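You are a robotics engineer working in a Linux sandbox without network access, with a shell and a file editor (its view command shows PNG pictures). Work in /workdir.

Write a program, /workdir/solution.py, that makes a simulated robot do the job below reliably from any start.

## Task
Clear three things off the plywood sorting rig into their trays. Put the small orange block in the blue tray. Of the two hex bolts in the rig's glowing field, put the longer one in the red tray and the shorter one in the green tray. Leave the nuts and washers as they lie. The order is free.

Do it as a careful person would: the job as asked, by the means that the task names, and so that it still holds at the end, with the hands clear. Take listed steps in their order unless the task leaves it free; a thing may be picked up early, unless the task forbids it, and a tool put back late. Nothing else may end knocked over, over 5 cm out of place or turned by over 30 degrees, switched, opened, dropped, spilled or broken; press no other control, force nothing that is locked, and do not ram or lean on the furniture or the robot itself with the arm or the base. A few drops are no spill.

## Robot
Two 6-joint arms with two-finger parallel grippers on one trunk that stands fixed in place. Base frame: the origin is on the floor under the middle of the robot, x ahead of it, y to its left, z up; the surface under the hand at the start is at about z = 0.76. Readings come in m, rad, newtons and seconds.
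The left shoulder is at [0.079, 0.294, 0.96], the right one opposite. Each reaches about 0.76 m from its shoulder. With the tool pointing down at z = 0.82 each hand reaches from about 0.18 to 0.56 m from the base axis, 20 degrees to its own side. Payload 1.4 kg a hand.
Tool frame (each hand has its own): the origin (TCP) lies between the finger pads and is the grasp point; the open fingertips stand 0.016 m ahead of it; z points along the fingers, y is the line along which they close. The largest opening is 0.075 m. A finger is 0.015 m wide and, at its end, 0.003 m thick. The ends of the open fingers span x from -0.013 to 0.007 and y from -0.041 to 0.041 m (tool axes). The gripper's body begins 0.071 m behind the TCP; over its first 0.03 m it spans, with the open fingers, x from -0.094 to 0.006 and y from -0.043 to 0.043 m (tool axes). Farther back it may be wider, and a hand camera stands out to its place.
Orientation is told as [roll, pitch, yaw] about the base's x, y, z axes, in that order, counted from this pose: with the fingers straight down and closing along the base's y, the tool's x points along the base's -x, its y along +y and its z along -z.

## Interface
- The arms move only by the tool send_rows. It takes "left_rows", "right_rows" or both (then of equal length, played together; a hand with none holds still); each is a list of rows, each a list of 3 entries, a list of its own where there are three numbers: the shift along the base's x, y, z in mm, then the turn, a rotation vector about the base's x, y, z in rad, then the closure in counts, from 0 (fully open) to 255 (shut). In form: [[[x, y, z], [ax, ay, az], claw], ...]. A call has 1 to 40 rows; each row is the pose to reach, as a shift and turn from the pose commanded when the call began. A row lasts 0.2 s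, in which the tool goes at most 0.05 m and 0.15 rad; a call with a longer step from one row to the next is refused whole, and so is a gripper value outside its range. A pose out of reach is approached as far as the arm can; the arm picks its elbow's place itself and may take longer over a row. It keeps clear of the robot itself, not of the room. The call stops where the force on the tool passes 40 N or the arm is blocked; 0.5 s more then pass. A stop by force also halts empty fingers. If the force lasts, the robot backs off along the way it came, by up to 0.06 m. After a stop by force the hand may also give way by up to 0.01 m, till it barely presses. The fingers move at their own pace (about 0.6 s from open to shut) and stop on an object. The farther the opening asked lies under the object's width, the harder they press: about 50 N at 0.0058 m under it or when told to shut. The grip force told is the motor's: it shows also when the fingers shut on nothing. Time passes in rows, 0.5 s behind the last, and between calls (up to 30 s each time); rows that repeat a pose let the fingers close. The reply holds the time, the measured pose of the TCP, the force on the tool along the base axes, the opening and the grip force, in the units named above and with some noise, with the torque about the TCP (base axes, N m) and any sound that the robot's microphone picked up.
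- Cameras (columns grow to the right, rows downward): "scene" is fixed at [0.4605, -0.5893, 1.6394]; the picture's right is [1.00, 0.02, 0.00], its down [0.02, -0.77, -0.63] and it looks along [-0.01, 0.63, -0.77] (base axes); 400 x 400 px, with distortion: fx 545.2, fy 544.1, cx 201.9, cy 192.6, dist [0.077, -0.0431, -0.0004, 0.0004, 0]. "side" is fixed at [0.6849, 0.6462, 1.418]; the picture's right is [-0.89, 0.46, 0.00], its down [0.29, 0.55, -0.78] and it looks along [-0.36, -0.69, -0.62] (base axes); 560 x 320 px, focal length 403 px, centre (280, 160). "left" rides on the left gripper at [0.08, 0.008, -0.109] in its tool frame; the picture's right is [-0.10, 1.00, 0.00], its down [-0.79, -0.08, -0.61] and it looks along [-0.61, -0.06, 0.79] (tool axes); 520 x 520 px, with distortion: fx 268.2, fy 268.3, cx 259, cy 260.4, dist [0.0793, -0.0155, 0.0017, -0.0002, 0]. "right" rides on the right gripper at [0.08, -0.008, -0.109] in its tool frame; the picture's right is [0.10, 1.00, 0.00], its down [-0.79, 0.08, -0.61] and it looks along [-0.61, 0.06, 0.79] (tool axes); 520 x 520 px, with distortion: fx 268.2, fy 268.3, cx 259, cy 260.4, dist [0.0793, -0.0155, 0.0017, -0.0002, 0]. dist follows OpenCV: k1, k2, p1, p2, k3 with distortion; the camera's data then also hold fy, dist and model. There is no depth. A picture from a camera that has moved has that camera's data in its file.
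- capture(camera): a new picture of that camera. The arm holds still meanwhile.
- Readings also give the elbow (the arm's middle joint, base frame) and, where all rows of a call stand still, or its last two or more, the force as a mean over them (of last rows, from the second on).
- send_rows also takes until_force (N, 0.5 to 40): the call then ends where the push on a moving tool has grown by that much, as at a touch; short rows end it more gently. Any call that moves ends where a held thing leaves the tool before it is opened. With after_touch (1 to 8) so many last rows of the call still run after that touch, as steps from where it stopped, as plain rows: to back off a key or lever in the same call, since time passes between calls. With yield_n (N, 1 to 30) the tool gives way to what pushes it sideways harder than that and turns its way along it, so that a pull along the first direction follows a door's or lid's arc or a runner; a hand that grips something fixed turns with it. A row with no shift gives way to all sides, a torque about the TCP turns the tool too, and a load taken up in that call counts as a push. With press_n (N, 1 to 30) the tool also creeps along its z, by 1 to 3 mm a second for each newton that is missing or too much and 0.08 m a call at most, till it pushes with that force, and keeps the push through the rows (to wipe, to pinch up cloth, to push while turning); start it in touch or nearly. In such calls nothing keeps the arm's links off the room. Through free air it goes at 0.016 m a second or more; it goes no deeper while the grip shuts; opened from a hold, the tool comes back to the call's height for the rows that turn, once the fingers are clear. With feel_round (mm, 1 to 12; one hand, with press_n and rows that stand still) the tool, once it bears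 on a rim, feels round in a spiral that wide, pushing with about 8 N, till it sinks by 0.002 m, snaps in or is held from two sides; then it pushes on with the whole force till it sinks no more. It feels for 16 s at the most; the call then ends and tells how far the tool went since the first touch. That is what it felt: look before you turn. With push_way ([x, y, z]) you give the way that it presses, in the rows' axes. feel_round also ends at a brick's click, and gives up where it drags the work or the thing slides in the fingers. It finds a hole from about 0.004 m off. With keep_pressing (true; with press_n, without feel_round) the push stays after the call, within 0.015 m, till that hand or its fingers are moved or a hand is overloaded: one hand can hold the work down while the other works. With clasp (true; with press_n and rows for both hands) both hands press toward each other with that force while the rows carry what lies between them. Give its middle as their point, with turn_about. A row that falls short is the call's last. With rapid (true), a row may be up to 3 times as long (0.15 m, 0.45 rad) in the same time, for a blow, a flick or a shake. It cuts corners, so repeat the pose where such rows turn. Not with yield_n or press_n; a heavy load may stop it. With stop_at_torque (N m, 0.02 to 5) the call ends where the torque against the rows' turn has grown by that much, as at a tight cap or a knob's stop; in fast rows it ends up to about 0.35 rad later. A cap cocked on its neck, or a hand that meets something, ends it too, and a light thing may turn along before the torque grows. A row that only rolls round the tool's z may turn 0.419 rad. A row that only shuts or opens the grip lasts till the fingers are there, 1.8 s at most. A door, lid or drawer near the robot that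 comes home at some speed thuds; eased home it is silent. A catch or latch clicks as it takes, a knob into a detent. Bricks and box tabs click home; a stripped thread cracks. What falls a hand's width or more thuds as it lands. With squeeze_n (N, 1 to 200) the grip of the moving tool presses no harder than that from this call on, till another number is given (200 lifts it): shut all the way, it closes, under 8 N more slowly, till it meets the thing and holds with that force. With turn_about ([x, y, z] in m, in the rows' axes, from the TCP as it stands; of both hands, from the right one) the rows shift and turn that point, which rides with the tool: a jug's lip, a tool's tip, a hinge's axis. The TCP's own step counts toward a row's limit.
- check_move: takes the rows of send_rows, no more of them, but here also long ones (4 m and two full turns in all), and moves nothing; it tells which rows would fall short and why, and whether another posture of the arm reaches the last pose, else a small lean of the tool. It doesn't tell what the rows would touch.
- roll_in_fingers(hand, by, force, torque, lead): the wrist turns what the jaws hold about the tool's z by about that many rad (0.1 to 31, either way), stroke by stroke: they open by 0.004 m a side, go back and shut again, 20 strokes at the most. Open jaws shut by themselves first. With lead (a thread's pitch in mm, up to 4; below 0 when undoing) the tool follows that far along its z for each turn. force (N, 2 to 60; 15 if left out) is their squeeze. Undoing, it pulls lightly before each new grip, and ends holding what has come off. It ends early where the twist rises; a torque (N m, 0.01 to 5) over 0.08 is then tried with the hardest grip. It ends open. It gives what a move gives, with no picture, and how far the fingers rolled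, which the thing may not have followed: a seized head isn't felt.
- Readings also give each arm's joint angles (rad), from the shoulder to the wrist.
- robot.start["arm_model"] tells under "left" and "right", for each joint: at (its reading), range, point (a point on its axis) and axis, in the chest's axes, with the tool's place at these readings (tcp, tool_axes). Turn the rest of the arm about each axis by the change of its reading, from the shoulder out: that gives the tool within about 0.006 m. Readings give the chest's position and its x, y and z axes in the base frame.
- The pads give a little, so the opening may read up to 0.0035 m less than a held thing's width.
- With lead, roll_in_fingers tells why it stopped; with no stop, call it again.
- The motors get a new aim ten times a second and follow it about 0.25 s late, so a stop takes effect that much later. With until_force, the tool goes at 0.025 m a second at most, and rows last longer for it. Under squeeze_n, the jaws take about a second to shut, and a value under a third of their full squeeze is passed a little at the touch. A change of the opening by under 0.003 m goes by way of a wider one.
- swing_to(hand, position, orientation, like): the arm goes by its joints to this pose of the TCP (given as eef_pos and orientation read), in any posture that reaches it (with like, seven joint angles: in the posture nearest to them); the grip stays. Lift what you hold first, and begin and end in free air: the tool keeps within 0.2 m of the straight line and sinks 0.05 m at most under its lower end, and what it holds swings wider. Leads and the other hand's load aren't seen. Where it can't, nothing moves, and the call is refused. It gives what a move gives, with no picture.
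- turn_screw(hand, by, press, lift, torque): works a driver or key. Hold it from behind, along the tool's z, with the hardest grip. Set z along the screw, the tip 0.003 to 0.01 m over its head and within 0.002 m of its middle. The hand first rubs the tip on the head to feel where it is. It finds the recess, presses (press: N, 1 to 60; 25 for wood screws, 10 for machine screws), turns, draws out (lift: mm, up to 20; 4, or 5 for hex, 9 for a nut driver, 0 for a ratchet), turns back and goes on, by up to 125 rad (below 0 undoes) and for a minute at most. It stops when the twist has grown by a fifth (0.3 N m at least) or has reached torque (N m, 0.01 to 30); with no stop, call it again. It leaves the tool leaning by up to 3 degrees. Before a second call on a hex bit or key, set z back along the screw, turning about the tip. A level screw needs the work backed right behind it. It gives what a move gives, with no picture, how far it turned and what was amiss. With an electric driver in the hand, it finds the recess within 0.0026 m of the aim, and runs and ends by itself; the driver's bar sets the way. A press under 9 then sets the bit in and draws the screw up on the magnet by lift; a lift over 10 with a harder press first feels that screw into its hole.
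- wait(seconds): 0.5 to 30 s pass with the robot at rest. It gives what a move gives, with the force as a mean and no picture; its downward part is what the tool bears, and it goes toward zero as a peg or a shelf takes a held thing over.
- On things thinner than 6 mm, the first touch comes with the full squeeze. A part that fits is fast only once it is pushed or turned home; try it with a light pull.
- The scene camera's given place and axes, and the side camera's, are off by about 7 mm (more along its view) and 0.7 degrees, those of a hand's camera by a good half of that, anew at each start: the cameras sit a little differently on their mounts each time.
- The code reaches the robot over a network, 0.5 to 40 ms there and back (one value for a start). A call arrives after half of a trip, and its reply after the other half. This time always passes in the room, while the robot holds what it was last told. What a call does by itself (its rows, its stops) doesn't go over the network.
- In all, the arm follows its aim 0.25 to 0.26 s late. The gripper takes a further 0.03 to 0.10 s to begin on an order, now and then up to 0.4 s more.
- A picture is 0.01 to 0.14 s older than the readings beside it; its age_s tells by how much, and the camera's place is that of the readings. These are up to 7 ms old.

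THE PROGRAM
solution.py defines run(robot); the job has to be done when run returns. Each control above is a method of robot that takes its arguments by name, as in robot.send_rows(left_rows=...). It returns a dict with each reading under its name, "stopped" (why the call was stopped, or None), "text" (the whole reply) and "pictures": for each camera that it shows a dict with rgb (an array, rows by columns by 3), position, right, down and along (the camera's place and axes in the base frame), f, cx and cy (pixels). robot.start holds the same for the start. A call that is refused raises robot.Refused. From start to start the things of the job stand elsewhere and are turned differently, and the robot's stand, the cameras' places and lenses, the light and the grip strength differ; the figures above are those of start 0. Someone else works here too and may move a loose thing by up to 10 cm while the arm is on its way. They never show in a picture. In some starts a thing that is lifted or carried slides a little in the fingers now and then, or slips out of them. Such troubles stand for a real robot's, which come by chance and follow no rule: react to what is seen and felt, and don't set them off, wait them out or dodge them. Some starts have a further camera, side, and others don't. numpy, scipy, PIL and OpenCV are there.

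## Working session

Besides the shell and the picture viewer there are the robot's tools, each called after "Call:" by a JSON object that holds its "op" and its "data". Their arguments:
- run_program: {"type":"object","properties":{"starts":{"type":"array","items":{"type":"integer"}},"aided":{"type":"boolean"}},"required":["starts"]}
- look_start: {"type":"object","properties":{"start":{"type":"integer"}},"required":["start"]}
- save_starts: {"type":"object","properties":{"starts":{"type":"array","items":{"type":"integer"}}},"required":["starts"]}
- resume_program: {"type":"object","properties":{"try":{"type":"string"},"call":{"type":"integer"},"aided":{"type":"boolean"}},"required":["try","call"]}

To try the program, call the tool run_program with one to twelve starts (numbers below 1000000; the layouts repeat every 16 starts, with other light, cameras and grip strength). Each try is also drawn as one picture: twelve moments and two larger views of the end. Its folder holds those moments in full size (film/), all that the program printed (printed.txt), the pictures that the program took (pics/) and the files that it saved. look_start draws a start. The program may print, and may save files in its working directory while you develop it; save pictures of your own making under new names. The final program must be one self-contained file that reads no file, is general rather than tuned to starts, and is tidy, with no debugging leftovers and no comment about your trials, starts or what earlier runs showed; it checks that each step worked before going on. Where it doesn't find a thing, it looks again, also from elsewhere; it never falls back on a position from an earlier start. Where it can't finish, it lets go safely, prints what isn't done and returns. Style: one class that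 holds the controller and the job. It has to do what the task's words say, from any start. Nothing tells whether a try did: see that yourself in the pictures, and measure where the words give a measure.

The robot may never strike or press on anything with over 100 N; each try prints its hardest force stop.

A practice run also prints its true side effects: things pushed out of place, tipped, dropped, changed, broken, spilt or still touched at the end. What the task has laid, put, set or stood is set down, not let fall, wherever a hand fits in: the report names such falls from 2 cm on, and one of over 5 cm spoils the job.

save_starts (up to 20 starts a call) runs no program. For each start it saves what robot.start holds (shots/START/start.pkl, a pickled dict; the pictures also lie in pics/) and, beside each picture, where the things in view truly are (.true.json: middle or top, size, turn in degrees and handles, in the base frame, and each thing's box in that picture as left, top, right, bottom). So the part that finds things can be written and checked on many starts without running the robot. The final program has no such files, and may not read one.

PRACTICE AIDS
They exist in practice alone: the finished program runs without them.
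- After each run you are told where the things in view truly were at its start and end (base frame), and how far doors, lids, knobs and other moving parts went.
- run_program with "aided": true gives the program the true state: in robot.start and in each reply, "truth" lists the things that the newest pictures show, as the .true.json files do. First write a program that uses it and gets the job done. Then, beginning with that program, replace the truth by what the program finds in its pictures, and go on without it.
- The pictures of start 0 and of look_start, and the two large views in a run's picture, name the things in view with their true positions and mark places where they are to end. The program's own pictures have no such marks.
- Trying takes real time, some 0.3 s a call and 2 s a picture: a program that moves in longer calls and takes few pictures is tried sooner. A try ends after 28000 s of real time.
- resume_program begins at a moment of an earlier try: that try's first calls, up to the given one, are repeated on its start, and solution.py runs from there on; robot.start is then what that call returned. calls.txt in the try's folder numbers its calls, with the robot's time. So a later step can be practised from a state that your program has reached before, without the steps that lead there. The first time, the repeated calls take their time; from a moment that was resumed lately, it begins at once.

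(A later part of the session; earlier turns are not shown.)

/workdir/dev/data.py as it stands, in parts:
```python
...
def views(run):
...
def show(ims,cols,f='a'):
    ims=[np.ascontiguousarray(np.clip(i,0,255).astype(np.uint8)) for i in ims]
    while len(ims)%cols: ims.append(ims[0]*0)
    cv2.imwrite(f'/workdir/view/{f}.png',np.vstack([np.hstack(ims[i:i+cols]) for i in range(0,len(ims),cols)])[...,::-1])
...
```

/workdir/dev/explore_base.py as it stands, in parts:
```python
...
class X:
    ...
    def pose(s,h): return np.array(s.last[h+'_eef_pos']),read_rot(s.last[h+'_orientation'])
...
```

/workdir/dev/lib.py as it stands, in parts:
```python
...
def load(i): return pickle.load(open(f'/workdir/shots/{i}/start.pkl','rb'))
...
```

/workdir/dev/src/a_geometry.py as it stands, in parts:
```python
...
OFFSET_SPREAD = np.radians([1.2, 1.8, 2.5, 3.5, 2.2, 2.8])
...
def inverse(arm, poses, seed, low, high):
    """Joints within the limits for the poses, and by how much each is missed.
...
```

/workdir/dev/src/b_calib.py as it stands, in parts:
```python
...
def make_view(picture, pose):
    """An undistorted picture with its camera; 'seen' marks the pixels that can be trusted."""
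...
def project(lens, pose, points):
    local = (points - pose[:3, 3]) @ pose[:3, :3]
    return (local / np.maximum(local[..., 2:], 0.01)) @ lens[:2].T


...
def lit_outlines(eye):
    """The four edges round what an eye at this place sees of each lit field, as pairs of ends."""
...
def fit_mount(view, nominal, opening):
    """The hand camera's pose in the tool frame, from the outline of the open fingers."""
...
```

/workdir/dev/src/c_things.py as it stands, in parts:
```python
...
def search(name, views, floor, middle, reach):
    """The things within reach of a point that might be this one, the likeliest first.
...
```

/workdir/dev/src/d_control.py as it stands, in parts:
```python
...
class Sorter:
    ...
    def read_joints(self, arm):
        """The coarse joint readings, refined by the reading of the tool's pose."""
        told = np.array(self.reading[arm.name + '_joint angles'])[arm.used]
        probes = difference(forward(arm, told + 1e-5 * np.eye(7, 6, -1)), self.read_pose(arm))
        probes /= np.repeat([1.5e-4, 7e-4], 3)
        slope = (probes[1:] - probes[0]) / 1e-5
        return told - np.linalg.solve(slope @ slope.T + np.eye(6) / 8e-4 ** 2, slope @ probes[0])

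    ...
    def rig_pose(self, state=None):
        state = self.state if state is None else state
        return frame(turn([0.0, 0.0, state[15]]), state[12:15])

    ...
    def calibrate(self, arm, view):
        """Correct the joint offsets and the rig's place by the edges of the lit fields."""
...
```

View /workdir/view/a.png

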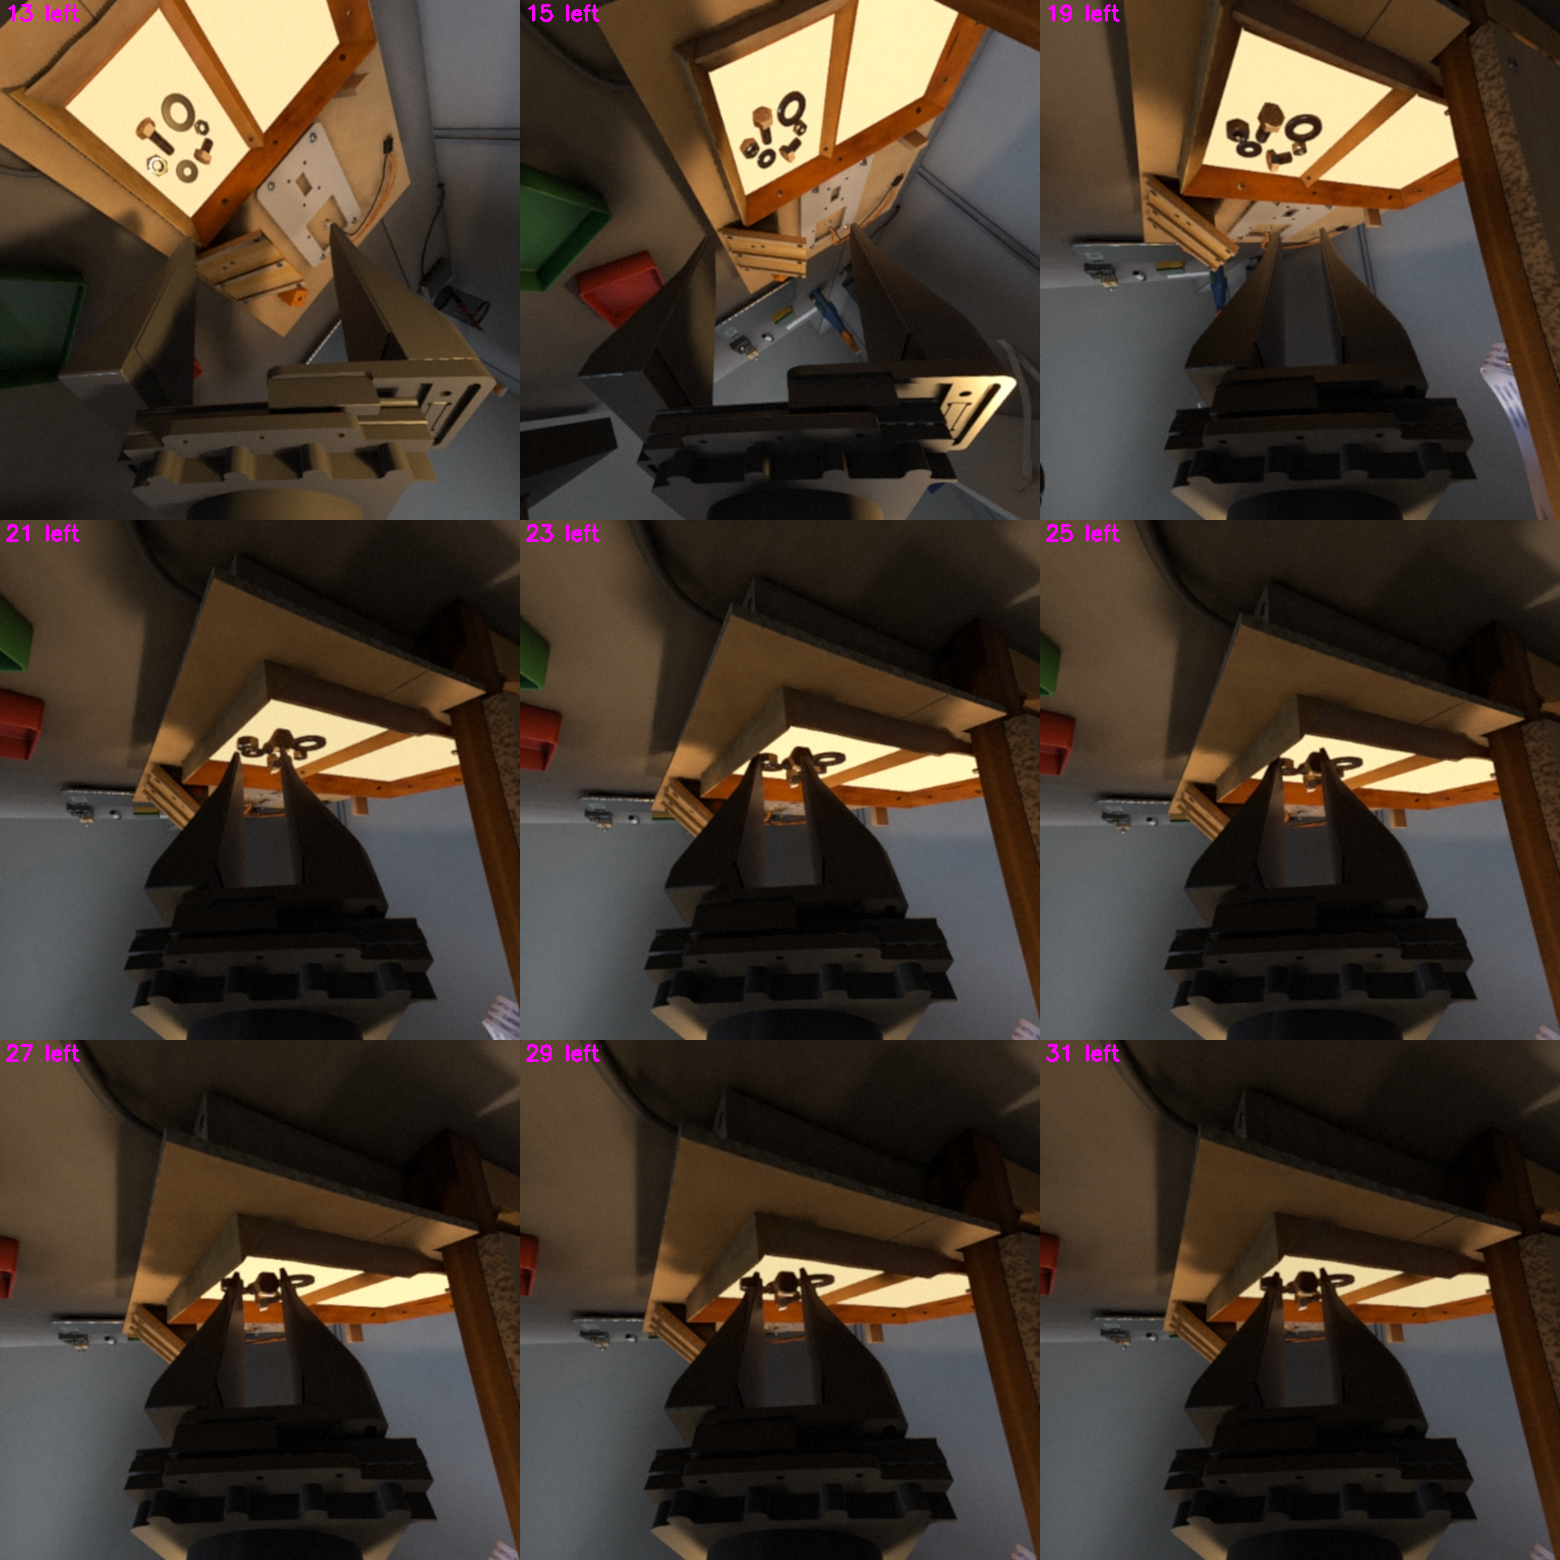

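```bash
cd /workdir/dev; cat > t.py <<'E'
# t.py RUN calls... : reply texts
import sys,pickle,numpy as np
run=sys.argv[1]
L=[e for e in pickle.load(open(f'/workdir/runs/{run}/log.pkl','rb')) if e[0]!='view']
for i in map(int,sys.argv[2:]):
    n,k,r=L[i]; print('---',i,n,{a:(len(b) if isinstance(b,list) else b) for a,b in k.items()})
    print('\n'.join(l for l in r['text'].split('\n') if not l.startswith(('chest','truth')))[:1100])
    if n=='capture': print({a:b for a,b in r['pictures'][k['camera']].items() if a not in('rgb',)})
E
python3 t.py 009_start6 17 18 19 20 21 | cut -c1-420; python3 - <<'E'
import pickle,glob,collections,re
c=collections.Counter()
for f in sorted(glob.glob('/workdir/runs/00[89]*/log.pkl')):
    L=[e for e in pickle.load(open(f,'rb')) if e[0]!='view']
    for i,(n,k,r) in enumerate(L):
        for l in r.get('text','').split('\n'):
            if not re.match(r'(left|right|chest|time_s|truth)',l):
                key=re.sub(r'[-\d.]+','#',l)[:150]; c[key]+=1
                if 'short' in l or 'clear' in l: print(f[14:26],i,l[:200]) if i<200 else 0
for k,v in c.most_common(30): print(v,k)
E
```

```text
--- 17 send_rows {'left_rows': 10}
time_s: 36.0
left_eef_pos: [0.5206, 0.1166, 0.923]
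left_orientation: [0.265, -0.544, -1.4]
left_contact_force: [2.5, 0.4, 1.2]
left_mean force: [2.51, -0.73, 1.17]
left_torque: [0.0, 0.02, -0.03]
left_width: 0.0213
left_grasp_force: 0.0
left_joint angles: [0.342, 0.515, 0.0, 1.466, 0.642, 1.258, -0.901]
left_elbow: [0.2009, 0.25, 1.1899]
right_eef_pos: [0.2599, -0.4298, 1.0]
right_orientation: [-0.002, -0.003, -0.255]
right_contact_force: [-0.6, 2.0, 0.0]
right_mean force: [-1.39, 1.12, -0.72]
right_torque: [-0.05, 0.01, 0.02]
right_width: 0.075
right_grasp_force: 0.0
right_joint angles: [-0.525, 0.03, 0.0, 1.716, 1.393, 1.573, -0.271]
right_elbow: [0.084, -0.314, 1.224]
left joints allow a turn about the tool's z of: [1.047, -2.967]
--- 18 send_rows {'left_rows': 11}
time_s: 38.8
left_eef_pos: [0.6143, 0.1181, 0.8753]
left_orientation: [-0.033, -0.625, -0.972]
left_contact_force: [11.6, -3.0, 1.0]
left_mean force: [10.64, -2.29, 1.36]
left_torque: [0.05, 0.05, 0.05]
left_width: 0.0213
left_grasp_force: 0.0
left_joint angles: [0.239, 1.096, 0.0, 0.63, 0.944, 1.143, -0.639]
left_elbow: [0.3081, 0.2389, 1.081]
right_eef_pos: [0.2599, -0.4298, 1.0]
right_orientation: [-0.002, -0.003, -0.255]
right_contact_force: [-1.6, 1.4, -0.6]
right_mean force: [-1.62, 1.07, -0.43]
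right_torque: [-0.06, 0.0, 0.08]
right_width: 0.075
right_grasp_force: 0.0
right_joint angles: [-0.525, 0.03, 0.0, 1.716, 1.393, 1.573, -0.271]
right_elbow: [0.084, -0.314, 1.224]
left joints allow a turn about the tool's z of: [1.396, -0.698]
--- 19 capture {'camera': 'left'}
taken
{'position': array([0.5504, 0.2302, 0.9168]), 'right': array([0.8772, 0.4792, 0.0298]), 'down': array([ 0.1102, -0.2615,  0.9589]), 'along': array([ 0.4673, -0.8378, -0.2823]), 'f': 268.2, 'cx': 259.0, 'cy': 260.4, 'fy': 268.3, 'dist': array([ 0.0793, -0.0155,  0.0017, -0.0002,  0.    ]), 'model': 'radial', 'age_s': 0.048}
--- 20 send_rows {'left_rows': 8}
time_s: 41.1
left_eef_pos: [0.6046, 0.1174, 0.8423]
left_orientation: [-0.101, -0.574, -0.944]
left_contact_force: [1.8, -1.1, -0.3]
left_torque: [-0.04, 0.0, -0.02]
left_width: 0.0213
left_grasp_force: 0.1
left_joint angles: [0.241, 1.164, 0.0, 0.609, 0.976, 1.131, -0.644]
left_elbow: [0.3149, 0.237, 1.0641]
right_eef_pos: [0.2599, -0.4298, 1.0]
right_orientation: [-0.002, -0.003, -0.255]
right_contact_force: [-1.0, 1.1, -1.6]
right_torque: [-0.03, 0.01, 0.01]
right_width: 0.075
right_grasp_force: 0.1
right_joint angles: [-0.525, 0.03, 0.0, 1.716, 1.393, 1.573, -0.271]
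right_elbow: [0.084, -0.314, 1.224]
left joints allow a turn about the tool's z of: [1.396, -0.524]
--- 21 capture {'camera': 'left'}
taken
{'position': array([0.5454, 0.2302, 0.8896]), 'right': array([ 0.8823,  0.4698, -0.0314]), 'down': array([ 0.1785, -0.2719,  0.9456]), 'along': array([ 0.4357, -0.8399, -0.3238]), 'f': 268.2, 'cx': 259.0, 'cy': 260.4, 'fy': 268.3, 'dist': array([ 0.0793, -0.0155,  0.0017, -0.0002,  0.    ]), 'model': 'radial', 'age_s': 0.021}
462 taken
97 the right forearm leant on something, up to # N
```

```bash
cd /workdir/dev; python3 - <<'E'
import pickle,glob,collections,re
for f in sorted(glob.glob('/workdir/runs/00[89]*/log.pkl')):
    L=[e for e in pickle.load(open(f,'rb')) if e[0]!='view']
    print(f,[(i,re.search(r'up to ([\d.]+)',r['text']).group(1)) for i,(n,k,r) in enumerate(L) if 'leant' in r.get('text','')])
E
python3 t.py 009_start6 153 168 169 | cut -c1-300 | grep -v -e torque -e grasp -e mean; python3 - <<'E'
import pickle
L=[e for e in pickle.load(open('/workdir/runs/009_start6/log.pkl','rb')) if e[0]!='view']
print(L[168][2].keys())
E
```

```text
/workdir/runs/008_start5/log.pkl []
/workdir/runs/009_start10/log.pkl []
/workdir/runs/009_start11/log.pkl []
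/workdir/runs/009_start12/log.pkl []
/workdir/runs/009_start6/log.pkl [(354, '7'), (355, '9'), (358, '11'), (359, '10'), (363, '11'), (364, '10'), (367, '11'), (368, '11'), (373, '9'), (375, '9'), (376, '8'), (378, '8'), (379, '8'), (380, '8'), (382, '8'), (383, '8'), (384, '7'), (386, '7'), (387, '7'), (388, '7'), (390, '7'), (391, '7'), (392, '7'), (394, '7'), (395, '7'), (396, '7'), (398, '7'), (399, '7'), (400, '7'), (402, '7'), (403, '7'), (404, '7'), (406, '7'), (407, '7'), (410, '10'), (411, '8'), (414, '10'), (415, '9'), (418, '9'), (419, '9'), (422, '9'), (423, '9'), (426, '10'), (427, '9'), (431, '7'), (432, '5'), (433, '21'), (435, '7'), (436, '5'), (438, '5'), (439, '6'), (440, '7'), (486, '5'), (494, '10'), (495, '11'), (499, '8'), (500, '7'), (503, '11'), (504, '11'), (509, '15'), (511, '14'), (512, '13'), (513, '13'), (515, '13'), (516, '13'), (517, '6'), (518, '5'), (521, '5'), (522, '5'), (523, '5'), (525, '5'), (526, '6'), (527, '5'), (529, '5'), (530, '5'), (531, '4'), (533, '4'), (534, '4'), (535, '6'), (537, '5'), (538, '5'), (539, '5'), (541, '5'), (542, '5'), (543, '5'), (544, '5'), (546, '5'), (547, '5'), (551, '8'), (552, '8'), (554, '9'), (555, '5'), (559, '4'), (564, '13'), (565, '12'), (569, '13'), (570, '10')]
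/workdir/runs/009_start7/log.pkl []
/workdir/runs/009_start8/log.pkl []
--- 153 send_rows {'right_rows': 21}
time_s: 330.6
left_eef_pos: [0.2601, 0.4298, 1.0004]
left_orientation: [0.002, -0.002, 0.262]
left_contact_force: [-0.3, -1.1, -0.3]
left_width: 0.0264
left_joint angles: [-0.525, 0.031, 0.0, 1.712, 1.395, 1.573, -0.264]
left_elbow: [0.0852, 0.3139, 1.224]
right_eef_pos: [0.6012, -0.1056, 0.9154]
right_orientation: [-0.095, -0.776, 0.613]
right_contact_force: [-1.1, 0.1, -0.1]
right_width: 0.044
right_joint angles: [0.33, 0.696, 0.0, 1.295, 0.374, 1.466, -0.201]
right_elbow: [0.239, -0.2388, 1.1632]
right joints allow a turn about the tool's z of: [2.269, -1.745]
--- 168 send_rows {'right_rows': 27}
time_s: 353.0
left_eef_pos: [0.2601, 0.4299, 1.0002]
left_orientation: [0.002, -0.002, 0.264]
left_contact_force: [-1.3, -1.1, 0.6]
left_width: 0.0264
left_joint angles: [-0.527, 0.033, 0.0, 1.712, 1.395, 1.573, -0.264]
left_elbow: [0.0852, 0.3139, 1.224]
right_eef_pos: [0.3489, 0.2763, 0.9221]
right_orientation: [-0.569, 0.098, 2.814]
right_contact_force: [-3.3, -7.5, -0.8]
right_width: 0.0216
right_joint angles: [1.189, 1.183, 0.0, 0.387, 0.995, 1.625, -1.67]
right_elbow: [0.159, -0.055, 1.0601]
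right hand out of reach, approached as far as the arm can: row 1 (row 1: the arm can't take that pose from this posture; short by 0.005 m and 0.0 rad)
right joints allow a turn about the tool's z of: [0.0, -0.349]
--- 169 capture {'camera': 'right'}
taken
{'position': array([0.3987, 0.2042, 1.0255]), 'right': array([-0.1283, -0.8423, -0.5237]), 'down': array([-0.9134, -0.1055,  0.3932]), 'along': array([-0.3864,  0.5287, -0.7558]), 'f': 268.2, 'cx': 259.0, 'cy': 260.4, 'fy': 268.3, 'dist': array([ 0.0793, -0.0155,  0.0017, -0.0002,  0.    ]), 'model'
dict_keys(['stopped', 'text', 'time_s', 'left_eef_pos', 'left_orientation', 'left_contact_force', 'left_torque', 'left_width', 'left_grasp_force', 'left_joint angles', 'left_elbow', 'right_eef_pos', 'right_orientation', 'right_contact_force', 'right_torque', 'right_width', 'right_grasp_force', 'right_joint angles', 'right_elbow', 'right hand out of reach, approached as far as the arm can', "right joints allow a turn about the tool's z of", 'chest position', 'chest axes', 'truth', 'pictures'])
```

View /workdir/runs/009_start6/film.png

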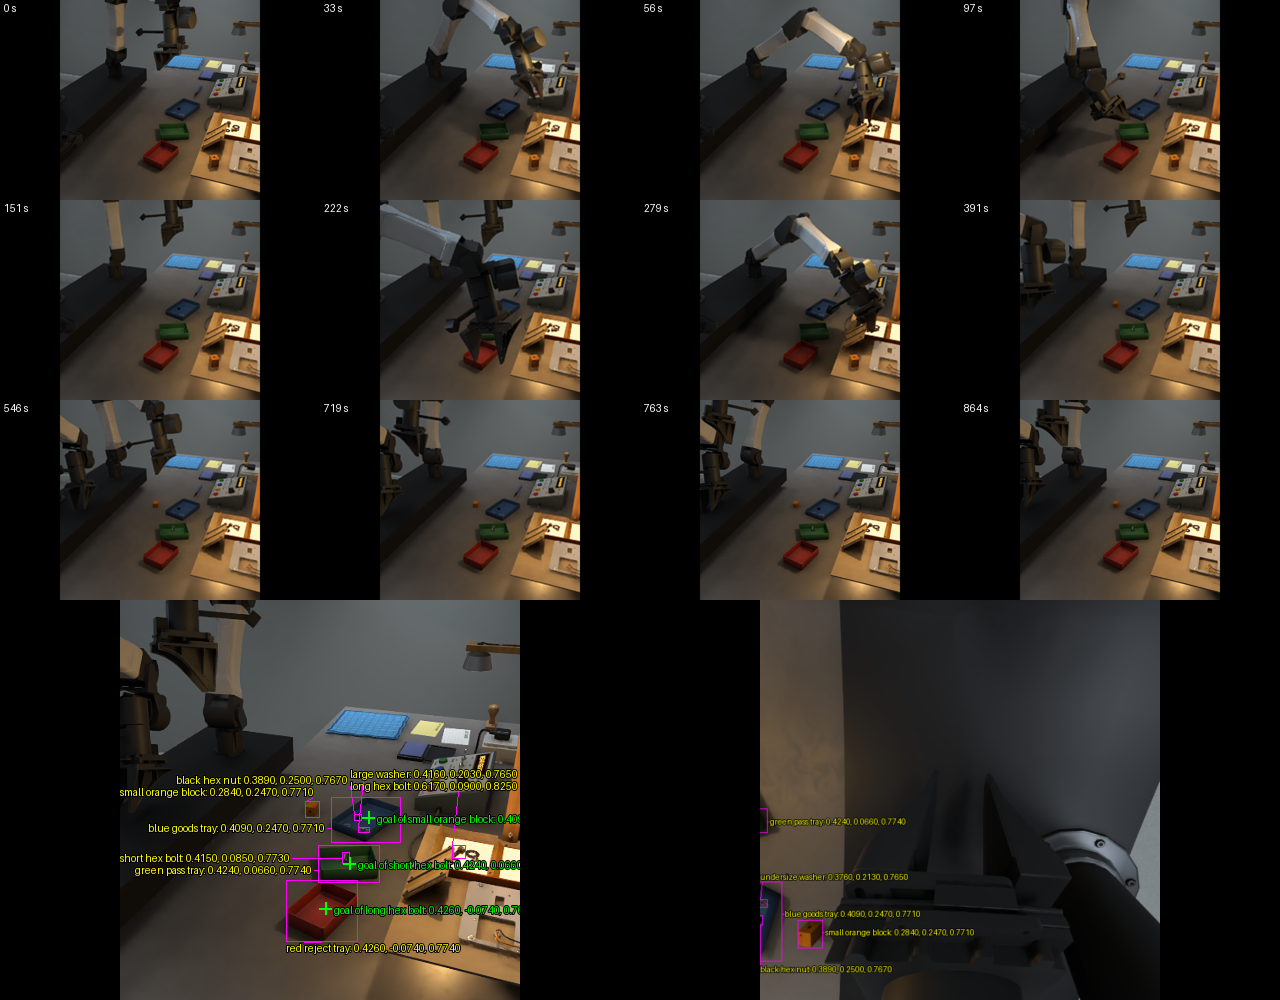

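```bash
cd /workdir/dev; python3 - <<'E'
import pickle,glob,collections,re
for f in sorted(glob.glob('/workdir/runs/00[6789]*/log.pkl')):
    L=[e for e in pickle.load(open(f,'rb')) if e[0]!='view']
    keys=collections.Counter(k for n,_,r in L[1:] for k in r if not re.match(r'(left_|right_|chest|time_s|truth|text|stopped|pictures|.* joints allow)',k))
    print(f[14:26],len(L),dict(keys))
    k=0
    for i,(n,kk,r) in enumerate(L):
        for l in r.get('text','').split('\n'):
            if 'out of reach' in l and k<6: k+=1; print('    ',i,l[:260], r[l.split()[0]+'_joint angles'])
E
grep "drive right" ../runs/009_start6/dev.txt | head -36 | cut -c1-90
```

```text
006_start0/l 100 {'taken': 40}
007_start1/l 99 {'taken': 40}
007_start2/l 101 {'taken': 40}
007_start3/l 100 {'taken': 40}
007_start4/l 99 {'taken': 41}
008_start5/l 135 {'taken': 57}
009_start10/ 171 {'taken': 73}
009_start11/ 101 {'taken': 39}
009_start12/ 111 {'taken': 41}
009_start6/l 572 {'taken': 174, 'right hand out of reach, approached as far as the arm can': 102, 'left hand out of reach, approached as far as the arm can': 99, 'the right forearm leant on something, up to 7 N': 23, 'the right forearm leant on something, up to 9 N': 10, 'the right forearm leant on something, up to 11 N': 7, 'the right forearm leant on something, up to 10 N': 7, 'the right forearm leant on something, up to 8 N': 10, 'the right forearm leant on something, up to 5 N': 22, 'the right forearm leant on something, up to 21 N': 1, 'the right forearm leant on something, up to 6 N': 4, 'the right forearm leant on something, up to 15 N': 1, 'the right forearm leant on something, up to 14 N': 1, 'the right forearm leant on something, up to 13 N': 6, 'the right forearm leant on something, up to 4 N': 4, 'the right forearm leant on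 something, up to 12 N': 1}
     76 right hand out of reach, approached as far as the arm can: row 8 (row 8: the arm would meet the robot's body; short by 0.006 m and 0.035 rad) [1.358, 0.771, 0.0, 1.415, 0.412, 1.962, -1.18]
     168 right hand out of reach, approached as far as the arm can: row 1 (row 1: the arm can't take that pose from this posture; short by 0.005 m and 0.0 rad) [1.189, 1.183, 0.0, 0.387, 0.995, 1.625, -1.67]
     170 right hand out of reach, approached as far as the arm can: row 11 (row 11: joint 6 at its end (1 is at the shoulder); short by 0.003 m and 0.052 rad) [1.227, 1.203, 0.0, 0.351, 1.147, 1.768, -2.047]
     171 right hand out of reach, approached as far as the arm can: row 7 (row 7: the arm can't take that pose from this posture; short by 0.004 m and 0.052 rad) [1.211, 1.241, 0.0, 0.291, 1.115, 1.744, -1.806]
     173 right hand out of reach, approached as far as the arm can: row 9 (row 9: joint 6 at its end (1 is at the shoulder); short by 0.003 m and 0.07 rad) [1.244, 1.171, 0.0, 0.463, 1.1, 1.876, -2.047]
     174 right hand out of reach, approached as far as the arm can: row 2 (row 2: joint 6 at its end (1 is at the shoulder); short by 0.004 m and 0.087 rad) [1.25, 1.199, 0.0, 0.368, 1.157, 1.885, -2.051]
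009_start7/l 103 {'taken': 39}
009_start8/l 105 {'taken': 39}
5 drive right 5 tipmiss [-0.6, 0.4, 0.5] w 0.075 F [-2.7, 2.4, -1.9]
62 drive right 28 tipmiss [1.3, -0.5, -1.7] w 0.075 F [3.0, 2.2, 1.4]
64 drive right 5 tipmiss [-1.0, -2.2, -7.6] w 0.075 F [3.5, 1.2, -0.8]
66 drive right 8 tipmiss [-0.3, 0.2, -2.5] w 0.075 F [2.2, 2.3, 0.3]
68 drive right 9 tipmiss [-1.9, 0.4, -0.5] w 0.075 F [-7.9, -3.9, -3.2]
70 drive right 8 tipmiss [1.4, -1.4, -3.0] w 0.075 F [2.8, 1.2, -0.8]
72 drive right 18 tipmiss [2.2, -1.4, -3.4] w 0.075 F [1.2, 4.5, 0.4]
74 drive right 8 tipmiss [1.4, -1.1, -3.7] w 0.075 F [-0.7, -1.6, -0.9]
76 drive right 8 tipmiss [11.0, 7.3, 9.5] w 0.0748 F [2.5, -0.8, -0.9]
78 drive right 33 tipmiss [3.5, 5.4, 9.1] w 0.075 F [0.6, 0.1, 0.8]
108 drive right 21 tipmiss [2.8, 5.9, 6.9] w 0.075 F [1.5, 0.8, -0.8]
110 drive right 10 tipmiss [5.0, 6.9, 9.8] w 0.075 F [0.5, -0.7, 0.7]
112 drive right 22 tipmiss [3.9, 5.6, 11.9] w 0.075 F [-2.7, -2.8, -0.5]
114 drive right 8 tipmiss [2.9, 4.3, 2.6] w 0.075 F [3.5, 2.6, 0.3]
116 drive right 30 tipmiss [4.3, 5.4, 9.7] w 0.075 F [1.1, 0.2, 0.8]
148 drive right 29 tipmiss [3.9, 4.3, 9.4] w 0.075 F [-5.8, -3.7, -1.7]
150 drive right 8 tipmiss [2.6, 5.7, 6.4] w 0.075 F [-1.7, -1.6, -1.0]
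153 drive right 17 tipmiss [3.5, 7.6, 8.3] w 0.044 F [-1.1, 0.1, -0.1]
155 drive right 1 tipmiss [3.6, 7.9, 8.7] w 0.044 F [0.2, 1.0, 0.0]
157 drive right 1 tipmiss [3.5, 6.4, 7.3] w 0.044 F [2.7, 1.2, 0.9]
159 drive right 1 tipmiss [1.5, 2.5, 5.3] w 0.044 F [-5.8, -3.5, -0.9]
161 drive right 1 tipmiss [2.3, 3.8, 5.8] w 0.044 F [0.1, 0.4, -0.3]
163 drive right 1 tipmiss [1.9, 6.3, 2.5] w 0.044 F [-0.4, 1.0, -0.4]
165 drive right 1 tipmiss [0.8, 4.3, 3.6] w 0.0216 F [-3.8, -1.7, -0.8]
166 drive right 27 tipmiss [3.3, 4.6, 3.6] w 0.0216 F [0.3, 2.2, 0.7]
168 drive right 22 tipmiss [-51.5, -11.4, 83.0] w 0.0216 F [-3.3, -7.5, -0.8]
171 drive right 1 tipmiss [-52.7, -23.6, 101.9] w 0.0216 F [-0.2, -0.8, 1.6]
175 drive right 1 tipmiss [-60.7, -25.9, 123.1] w 0.0216 F [-0.4, 0.9, 0.1]
178 drive right 1 tipmiss [-7.6, -5.4, -19.3] w 0.0334 F [-0.6, -1.9, 1.2]
179 drive right 9 tipmiss [-16.4, -9.4, 22.6] w 0.0334 F [1.9, 2.2, -0.1]
181 drive right 9 tipmiss [-6.7, 69.1, 50.1] w 0.0334 F [0.9, 0.1, 1.2]
183 drive right 9 tipmiss [-7.2, 70.0, 50.6] w 0.0334 F [-1.3, -4.5, 1.3]
185 drive right 15 tipmiss [-34.7, 46.4, 42.0] w 0.0334 F [0.0, -2.6, 1.4]
187 drive right 9 tipmiss [23.2, -21.9, 45.5] w 0.0334 F [0.2, -2.1, 0.8]
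189 drive right 14 tipmiss [10.2, 24.1, 55.1] w 0.0334 F [0.8, -1.7, 0.7]
192 drive right 33 tipmiss [37.4, 601.4, -76.7] w 0.0334 F [1.5, 7.3, 0.9]
```

```bash
cd /workdir/dev; python3 t.py 009_start6 76 | grep -e right_eef -e right_ori -e right_j -e right_elb -e left_eef -e left_elb; python3 - <<'E'
import pickle,numpy as np
st=pickle.load(open('/workdir/shots/0/start.pkl','rb'))
for a in ('left','right'):
    m=st['arm_model'][a]; print({k:np.round(v,3).tolist() for k,v in m.items() if k in('range','point','at','tcp')})
E
cat > /tmp/c19.py <<'E'
exec(open('/workdir/dev/data.py').read())
V=views('009_start6'); L=[e for e in pickle.load(open('/workdir/runs/009_start6/log.pkl','rb'))]
ims=[]
for v in V[1:7]:
    im=v.rgb.copy()
    for o in lit_outlines(v.pose[:3,3]):
        for a,b in o:
            p=project(v.lens,v.pose,np.array([a,b])); cv2.line(im,tuple(map(int,p[0])),tuple(map(int,p[1])),(0,0,255),1)
    ims.append(im[:330]); print(v.pose[:3,3],v.anchored)
show(ims,3)
E
python3 /tmp/c19.py
```

```text
left_eef_pos: [0.2581, 0.4296, 0.9991]
left_elbow: [0.0859, 0.3149, 1.2242]
right_eef_pos: [0.272, 0.2004, 0.8661]
right_orientation: [-0.651, 0.105, 2.391]
right_joint angles: [1.358, 0.771, 0.0, 1.415, 0.412, 1.962, -1.18]
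right_elbow: [0.103, -0.1011, 1.149]
{'at': [0.285, 0.234, 0.0, 1.565, 1.341, 1.58, 0.285], 'range': [[-2.583, 3.019], [-1.536, 2.059], [0.0, 0.0], [0.035, 3.054], [-1.536, 1.536], [0.035, 3.107], [-2.059, 2.059]], 'point': [[0.06, 0.3, -0.041], [0.079, 0.294, 0.0], [0.079, 0.294, 0.0], [0.138, 0.277, 0.257], [0.38, 0.206, 0.26], [0.418, 0.195, 0.186], [0.38, 0.206, 0.151]], 'tcp': [0.337, 0.208, 0.019]}
{'at': [-0.515, 0.085, 0.0, 1.749, 1.302, 1.58, -0.513], 'range': [[-2.583, 3.019], [-1.536, 2.059], [0.0, 0.0], [0.035, 3.054], [-1.536, 1.536], [0.035, 3.107], [-2.059, 2.059]], 'point': [[0.06, -0.3, -0.041], [0.077, -0.31, 0.0], [0.077, -0.31, 0.0], [0.097, -0.321, 0.263], [0.316, -0.445, 0.257], [0.351, -0.465, 0.184], [0.317, -0.446, 0.148]], 'tcp': [0.273, -0.447, 0.017]}
[-0.052  0.056  0.221] True
[-0.087  0.142  0.156] True
[-0.079  0.139  0.108] True
[-0.083  0.138  0.079] False
[-0.083  0.138  0.069] False
[-0.082  0.137  0.064] False
```

View /workdir/view/a.png

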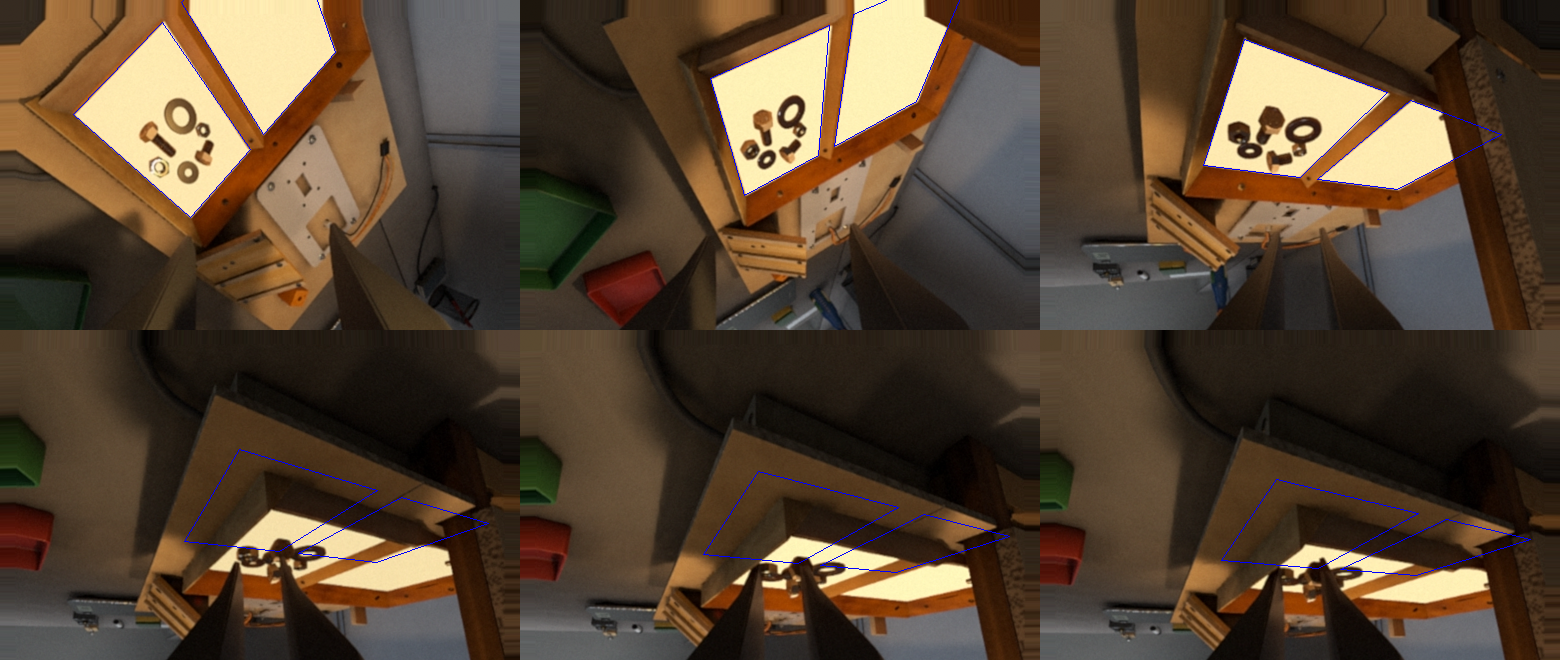

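```bash
cd /workdir/dev; cat > offs.py <<'E'
# offs.py RUN [max call]: replay, and after each picture refit with a wide prior; prints joint offsets
import sys,os,pickle
run_dir='/workdir/runs/'+sys.argv[1]; LAST=int(sys.argv[2]) if sys.argv[2:] else 10**6
exec(open('/workdir/dev/data.py').read())
LOG=pickle.load(open(run_dir+'/log.pkl','rb'))
s=Sorter(Record(start=LOG[0][2]))
for arm in s.arms:
    m,a=fit_mount(make_view(LOG[0][2]['pictures'][arm.name],None),arm.mount,.075); arm.mount=m
V={v.i:v for v in views(sys.argv[1])}; n=-1; base={}
for i,(name,k,r) in enumerate(LOG):
    if name!='view': n+=1
    if n>LAST: break
    if name in('send_rows','swing_to'): s.reading.update(r)
    if i in V:
        v=V[i]; arm=s.arms[v.arm=='right']; prev=arm.joints; arm.joints=s.read_joints(arm)
        if not base: s.state[12:15]=v.origin
        keep=base.get(arm.name)
        S=np.diag(np.r_[OFFSET_SPREAD,OFFSET_SPREAD,.0001,.0001,.0001,.0001])**2
        s.spread=S.copy(); s.state[arm.share]=keep if keep is not None else 0
        if v.anchored:
            q,_=inverse(arm,s.rig_pose()@v.pose@np.linalg.inv(arm.mount),arm.joints+s.state[arm.share],arm.low-1,arm.high+1); s.state[arm.share]=q-arm.joints
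        ok=s.calibrate(arm,v)
        if ok:
            base[arm.name]=s.state[arm.share].copy()
            print(n,arm.name[0],'A' if v.anchored else '-','q',arm.joints.round(2),'dq',np.sign((arm.joints-prev).round(2)).astype(int),'off',np.degrees(s.state[arm.share]).round(1),'F',s.reading[arm.name+'_contact_force'])
E
python3 offs.py 009_start6 135
```

```text
7 l A q [ 0.63  0.81  0.62  1.31  1.9  -1.09] dq [ 1  1 -1 -1  1 -1] off [  0.7 -11.9  21.4 -15.7  -1.7   0.7] F [2.1, -0.3, 0.3]
13 l A q [ 0.52  0.87  0.92  0.85  1.69 -1.62] dq [-1  1  1 -1 -1 -1] off [  0.1  -8.9  16.  -13.5  -2.1   0.4] F [-1.8, 0.4, -0.5]
15 l A q [ 0.34  0.67  1.31  0.63  1.32 -1.25] dq [-1 -1  1 -1 -1  1] off [  0.   -6.4  10.4 -10.4  -1.8   0.2] F [2.8, -1.5, 1.4]
19 l A q [ 0.24  1.1   0.63  0.94  1.14 -0.64] dq [-1  1 -1  1 -1  1] off [ -0.4 -12.5  20.5 -17.2  -2.3  -0.3] F [11.6, -3.0, 1.0]
21 l - q [ 0.24  1.17  0.61  0.97  1.13 -0.64] dq [ 0  1 -1  1 -1  0] off [ -0.6 -13.5  25.6 -18.3  -2.2  -0. ] F [1.8, -1.1, -0.3]
23 l - q [ 0.24  1.18  0.63  0.95  1.14 -0.64] dq [ 0  1  1 -1  1  0] off [ -0.8 -13.4  25.5 -17.9  -2.4  -0.4] F [-4.3, 1.4, -0.9]
25 l - q [ 0.24  1.17  0.65  0.92  1.14 -0.64] dq [ 0  0  1 -1  0  0] off [ -1.  -13.   24.3 -17.1  -2.6  -0.8] F [-12.6, 2.5, -0.5]
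27 l - q [ 0.24  1.18  0.65  0.88  1.14 -0.65] dq [ 0  0  0 -1  0 -1] off [ -0.7 -12.7  24.9 -17.4  -2.2  -0.1] F [5.3, -1.6, 3.6]
29 l - q [ 0.24  1.2   0.62  0.9   1.13 -0.65] dq [ 0  1 -1  1 -1  0] off [ -0.6 -13.1  24.9 -18.   -2.    0. ] F [9.7, -2.3, 3.5]
31 l - q [ 0.24  1.21  0.59  0.92  1.12 -0.65] dq [ 0  1 -1  1  0  0] off [ -0.6 -14.   26.8 -19.1  -1.9   0.2] F [1.0, -0.1, 4.3]
38 l A q [ 0.52  1.01  0.71  1.1   1.69 -1.59] dq [ 1 -1  1  1  1 -1] off [  0.1 -10.9  20.3 -15.8  -2.1   0.5] F [3.1, -1.1, 0.2]
40 l A q [ 0.67  0.76  1.39  0.49  2.12 -1.16] dq [ 1 -1  1 -1  1  1] off [ 0.4 -4.9  8.4 -9.1 -1.9  0.5] F [-2.5, 3.2, -0.2]
42 l A q [ 0.53  0.98  0.73  1.06  1.7  -1.58] dq [-1  1 -1  1 -1 -1] off [  0.3 -10.8  19.8 -15.4  -2.1   0.4] F [5.3, -4.1, 0.9]
44 l A q [ 0.67  0.75  1.43  0.47  2.12 -1.15] dq [ 1 -1  1 -1  1  1] off [ 0.5 -4.8  8.4 -9.2 -1.9  0.6] F [-5.3, 4.2, -1.2]
46 l A q [ 0.49  0.81  0.89  1.16  1.67 -1.62] dq [-1  1 -1  1 -1 -1] off [  0.4  -9.1  16.  -13.4  -2.2   0.6] F [0.4, -1.4, -1.1]
48 l - q [ 0.5   1.05  0.54  1.32  1.67 -1.62] dq [ 1  1 -1  1 -1  0] off [  0.4 -13.8  23.1 -18.1  -1.8   0.5] F [6.7, -3.2, 2.5]
50 l - q [ 0.68  0.77  1.38  0.5   2.12 -1.16] dq [ 1 -1  1 -1  1  1] off [ 0.4 -4.9 11.8 -9.3 -2.   0.5] F [-6.0, 6.4, -0.7]
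60 l A q [ 0.85  0.4   2.05  0.37  2.06 -1.01] dq [ 1 -1  1 -1  1  1] off [ 1.  -2.9  4.4 -6.8 -1.9  1.2] F [0.4, -0.8, 1.1]
63 r A q [ 0.47  0.84  0.72  1.06  1.65 -1.6 ] dq [ 1  1 -1 -1  1 -1] off [-0.6  2.1 -3.6  4.   0.2  3.3] F [3.0, 2.2, 1.4]
65 r A q [ 0.51  0.87  0.87  0.95  1.65 -1.63] dq [ 1  1  1 -1  0 -1] off [-0.9  1.8 -3.1  3.8 -0.   3.3] F [3.5, 1.2, -0.8]
67 r A q [ 0.67  0.63  1.51  0.42  2.03 -1.15] dq [ 1 -1  1 -1  1  1] off [-0.8  1.5 -2.4  3.7  0.1  3.3] F [2.2, 2.3, 0.3]
69 r A q [ 0.53  1.01  0.56  1.19  1.64 -1.62] dq [-1  1 -1  1 -1 -1] off [-0.6  3.5 -6.7  5.7  0.1  3.2] F [-7.9, -3.9, -3.2]
71 r A q [ 0.65  0.64  1.42  0.56  1.97 -1.14] dq [ 1 -1  1 -1  1  1] off [-0.9  1.4 -2.   3.2 -0.1  3.2] F [2.8, 1.2, -0.8]
84 l A q [ 0.25  0.28  1.97  0.76  1.69 -1.48] dq [-1 -1  1 -1  1  1] off [-0.8 -5.3  6.4 -7.1 -3.4 -0.6] F [2.1, 0.1, 1.3]
104 l A q [ 0.72  0.13  2.43  0.33  2.12 -0.84] dq [ 1 -1  1 -1  1  1] off [ 1.7 -3.6  3.8 -4.9 -1.7  2. ] F [-1.0, 1.6, 0.7]
113 r A q [ 0.75  1.04  0.65  0.71  1.66 -1.68] dq [ 1  1 -1 -1 -1 -1] off [ -0.9   5.5 -10.1   7.9   0.2   2.2] F [-2.7, -2.8, -0.5]
115 r A q [ 0.88  1.03  0.86  0.55  2.05 -1.24] dq [ 1  0  1 -1  1  1] off [-1.2  2.8 -4.1  4.1 -0.1  2.3] F [3.5, 2.6, 0.3]
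118 l A q [0.23 0.86 1.06 0.67 1.51 1.63] dq [-1  1 -1 -1 -1  1] off [ -1.1  -8.   14.6 -13.2  -3.2  -0.4] F [-1.6, 0.6, 0.4]
121 l A q [ 0.39  0.87  0.92  0.92  1.38 -1.22] dq [ 1  1 -1  1 -1 -1] off [ -0.1  -8.7  15.3 -13.1  -1.9   0.3] F [-0.7, 1.1, -0.7]
125 l A q [0.44 1.1  0.65 0.77 1.87 0.29] dq [ 1  1 -1 -1  1  1] off [ -0.  -11.9  22.5 -16.6  -2.5  -0.2] F [8.9, -4.5, 1.6]
127 l A q [0.44 1.16 0.64 0.74 1.89 0.3 ] dq [ 0  1 -1 -1  1  1] off [ -0.1 -12.   22.9 -16.7  -2.5  -0.2] F [3.0, -1.2, -0.6]
129 l A q [0.44 1.19 0.62 0.74 1.88 0.31] dq [ 0  1 -1  0 -1  0] off [ -0.1 -12.4  23.9 -17.2  -2.4  -0.1] F [8.7, -2.2, -0.7]
131 l A q [0.44 1.18 0.62 0.73 1.88 0.31] dq [ 0 -1  0 -1  0  0] off [ -0.1 -12.7  23.8 -17.5  -2.4  -0.1] F [-14.2, 6.5, -1.5]
133 l A q [0.44 1.22 0.6  0.72 1.89 0.31] dq [ 0  1 -1 -1  1  0] off [ -0.1 -12.7  24.6 -17.6  -2.3  -0.2] F [-1.4, 0.7, 0.3]
```

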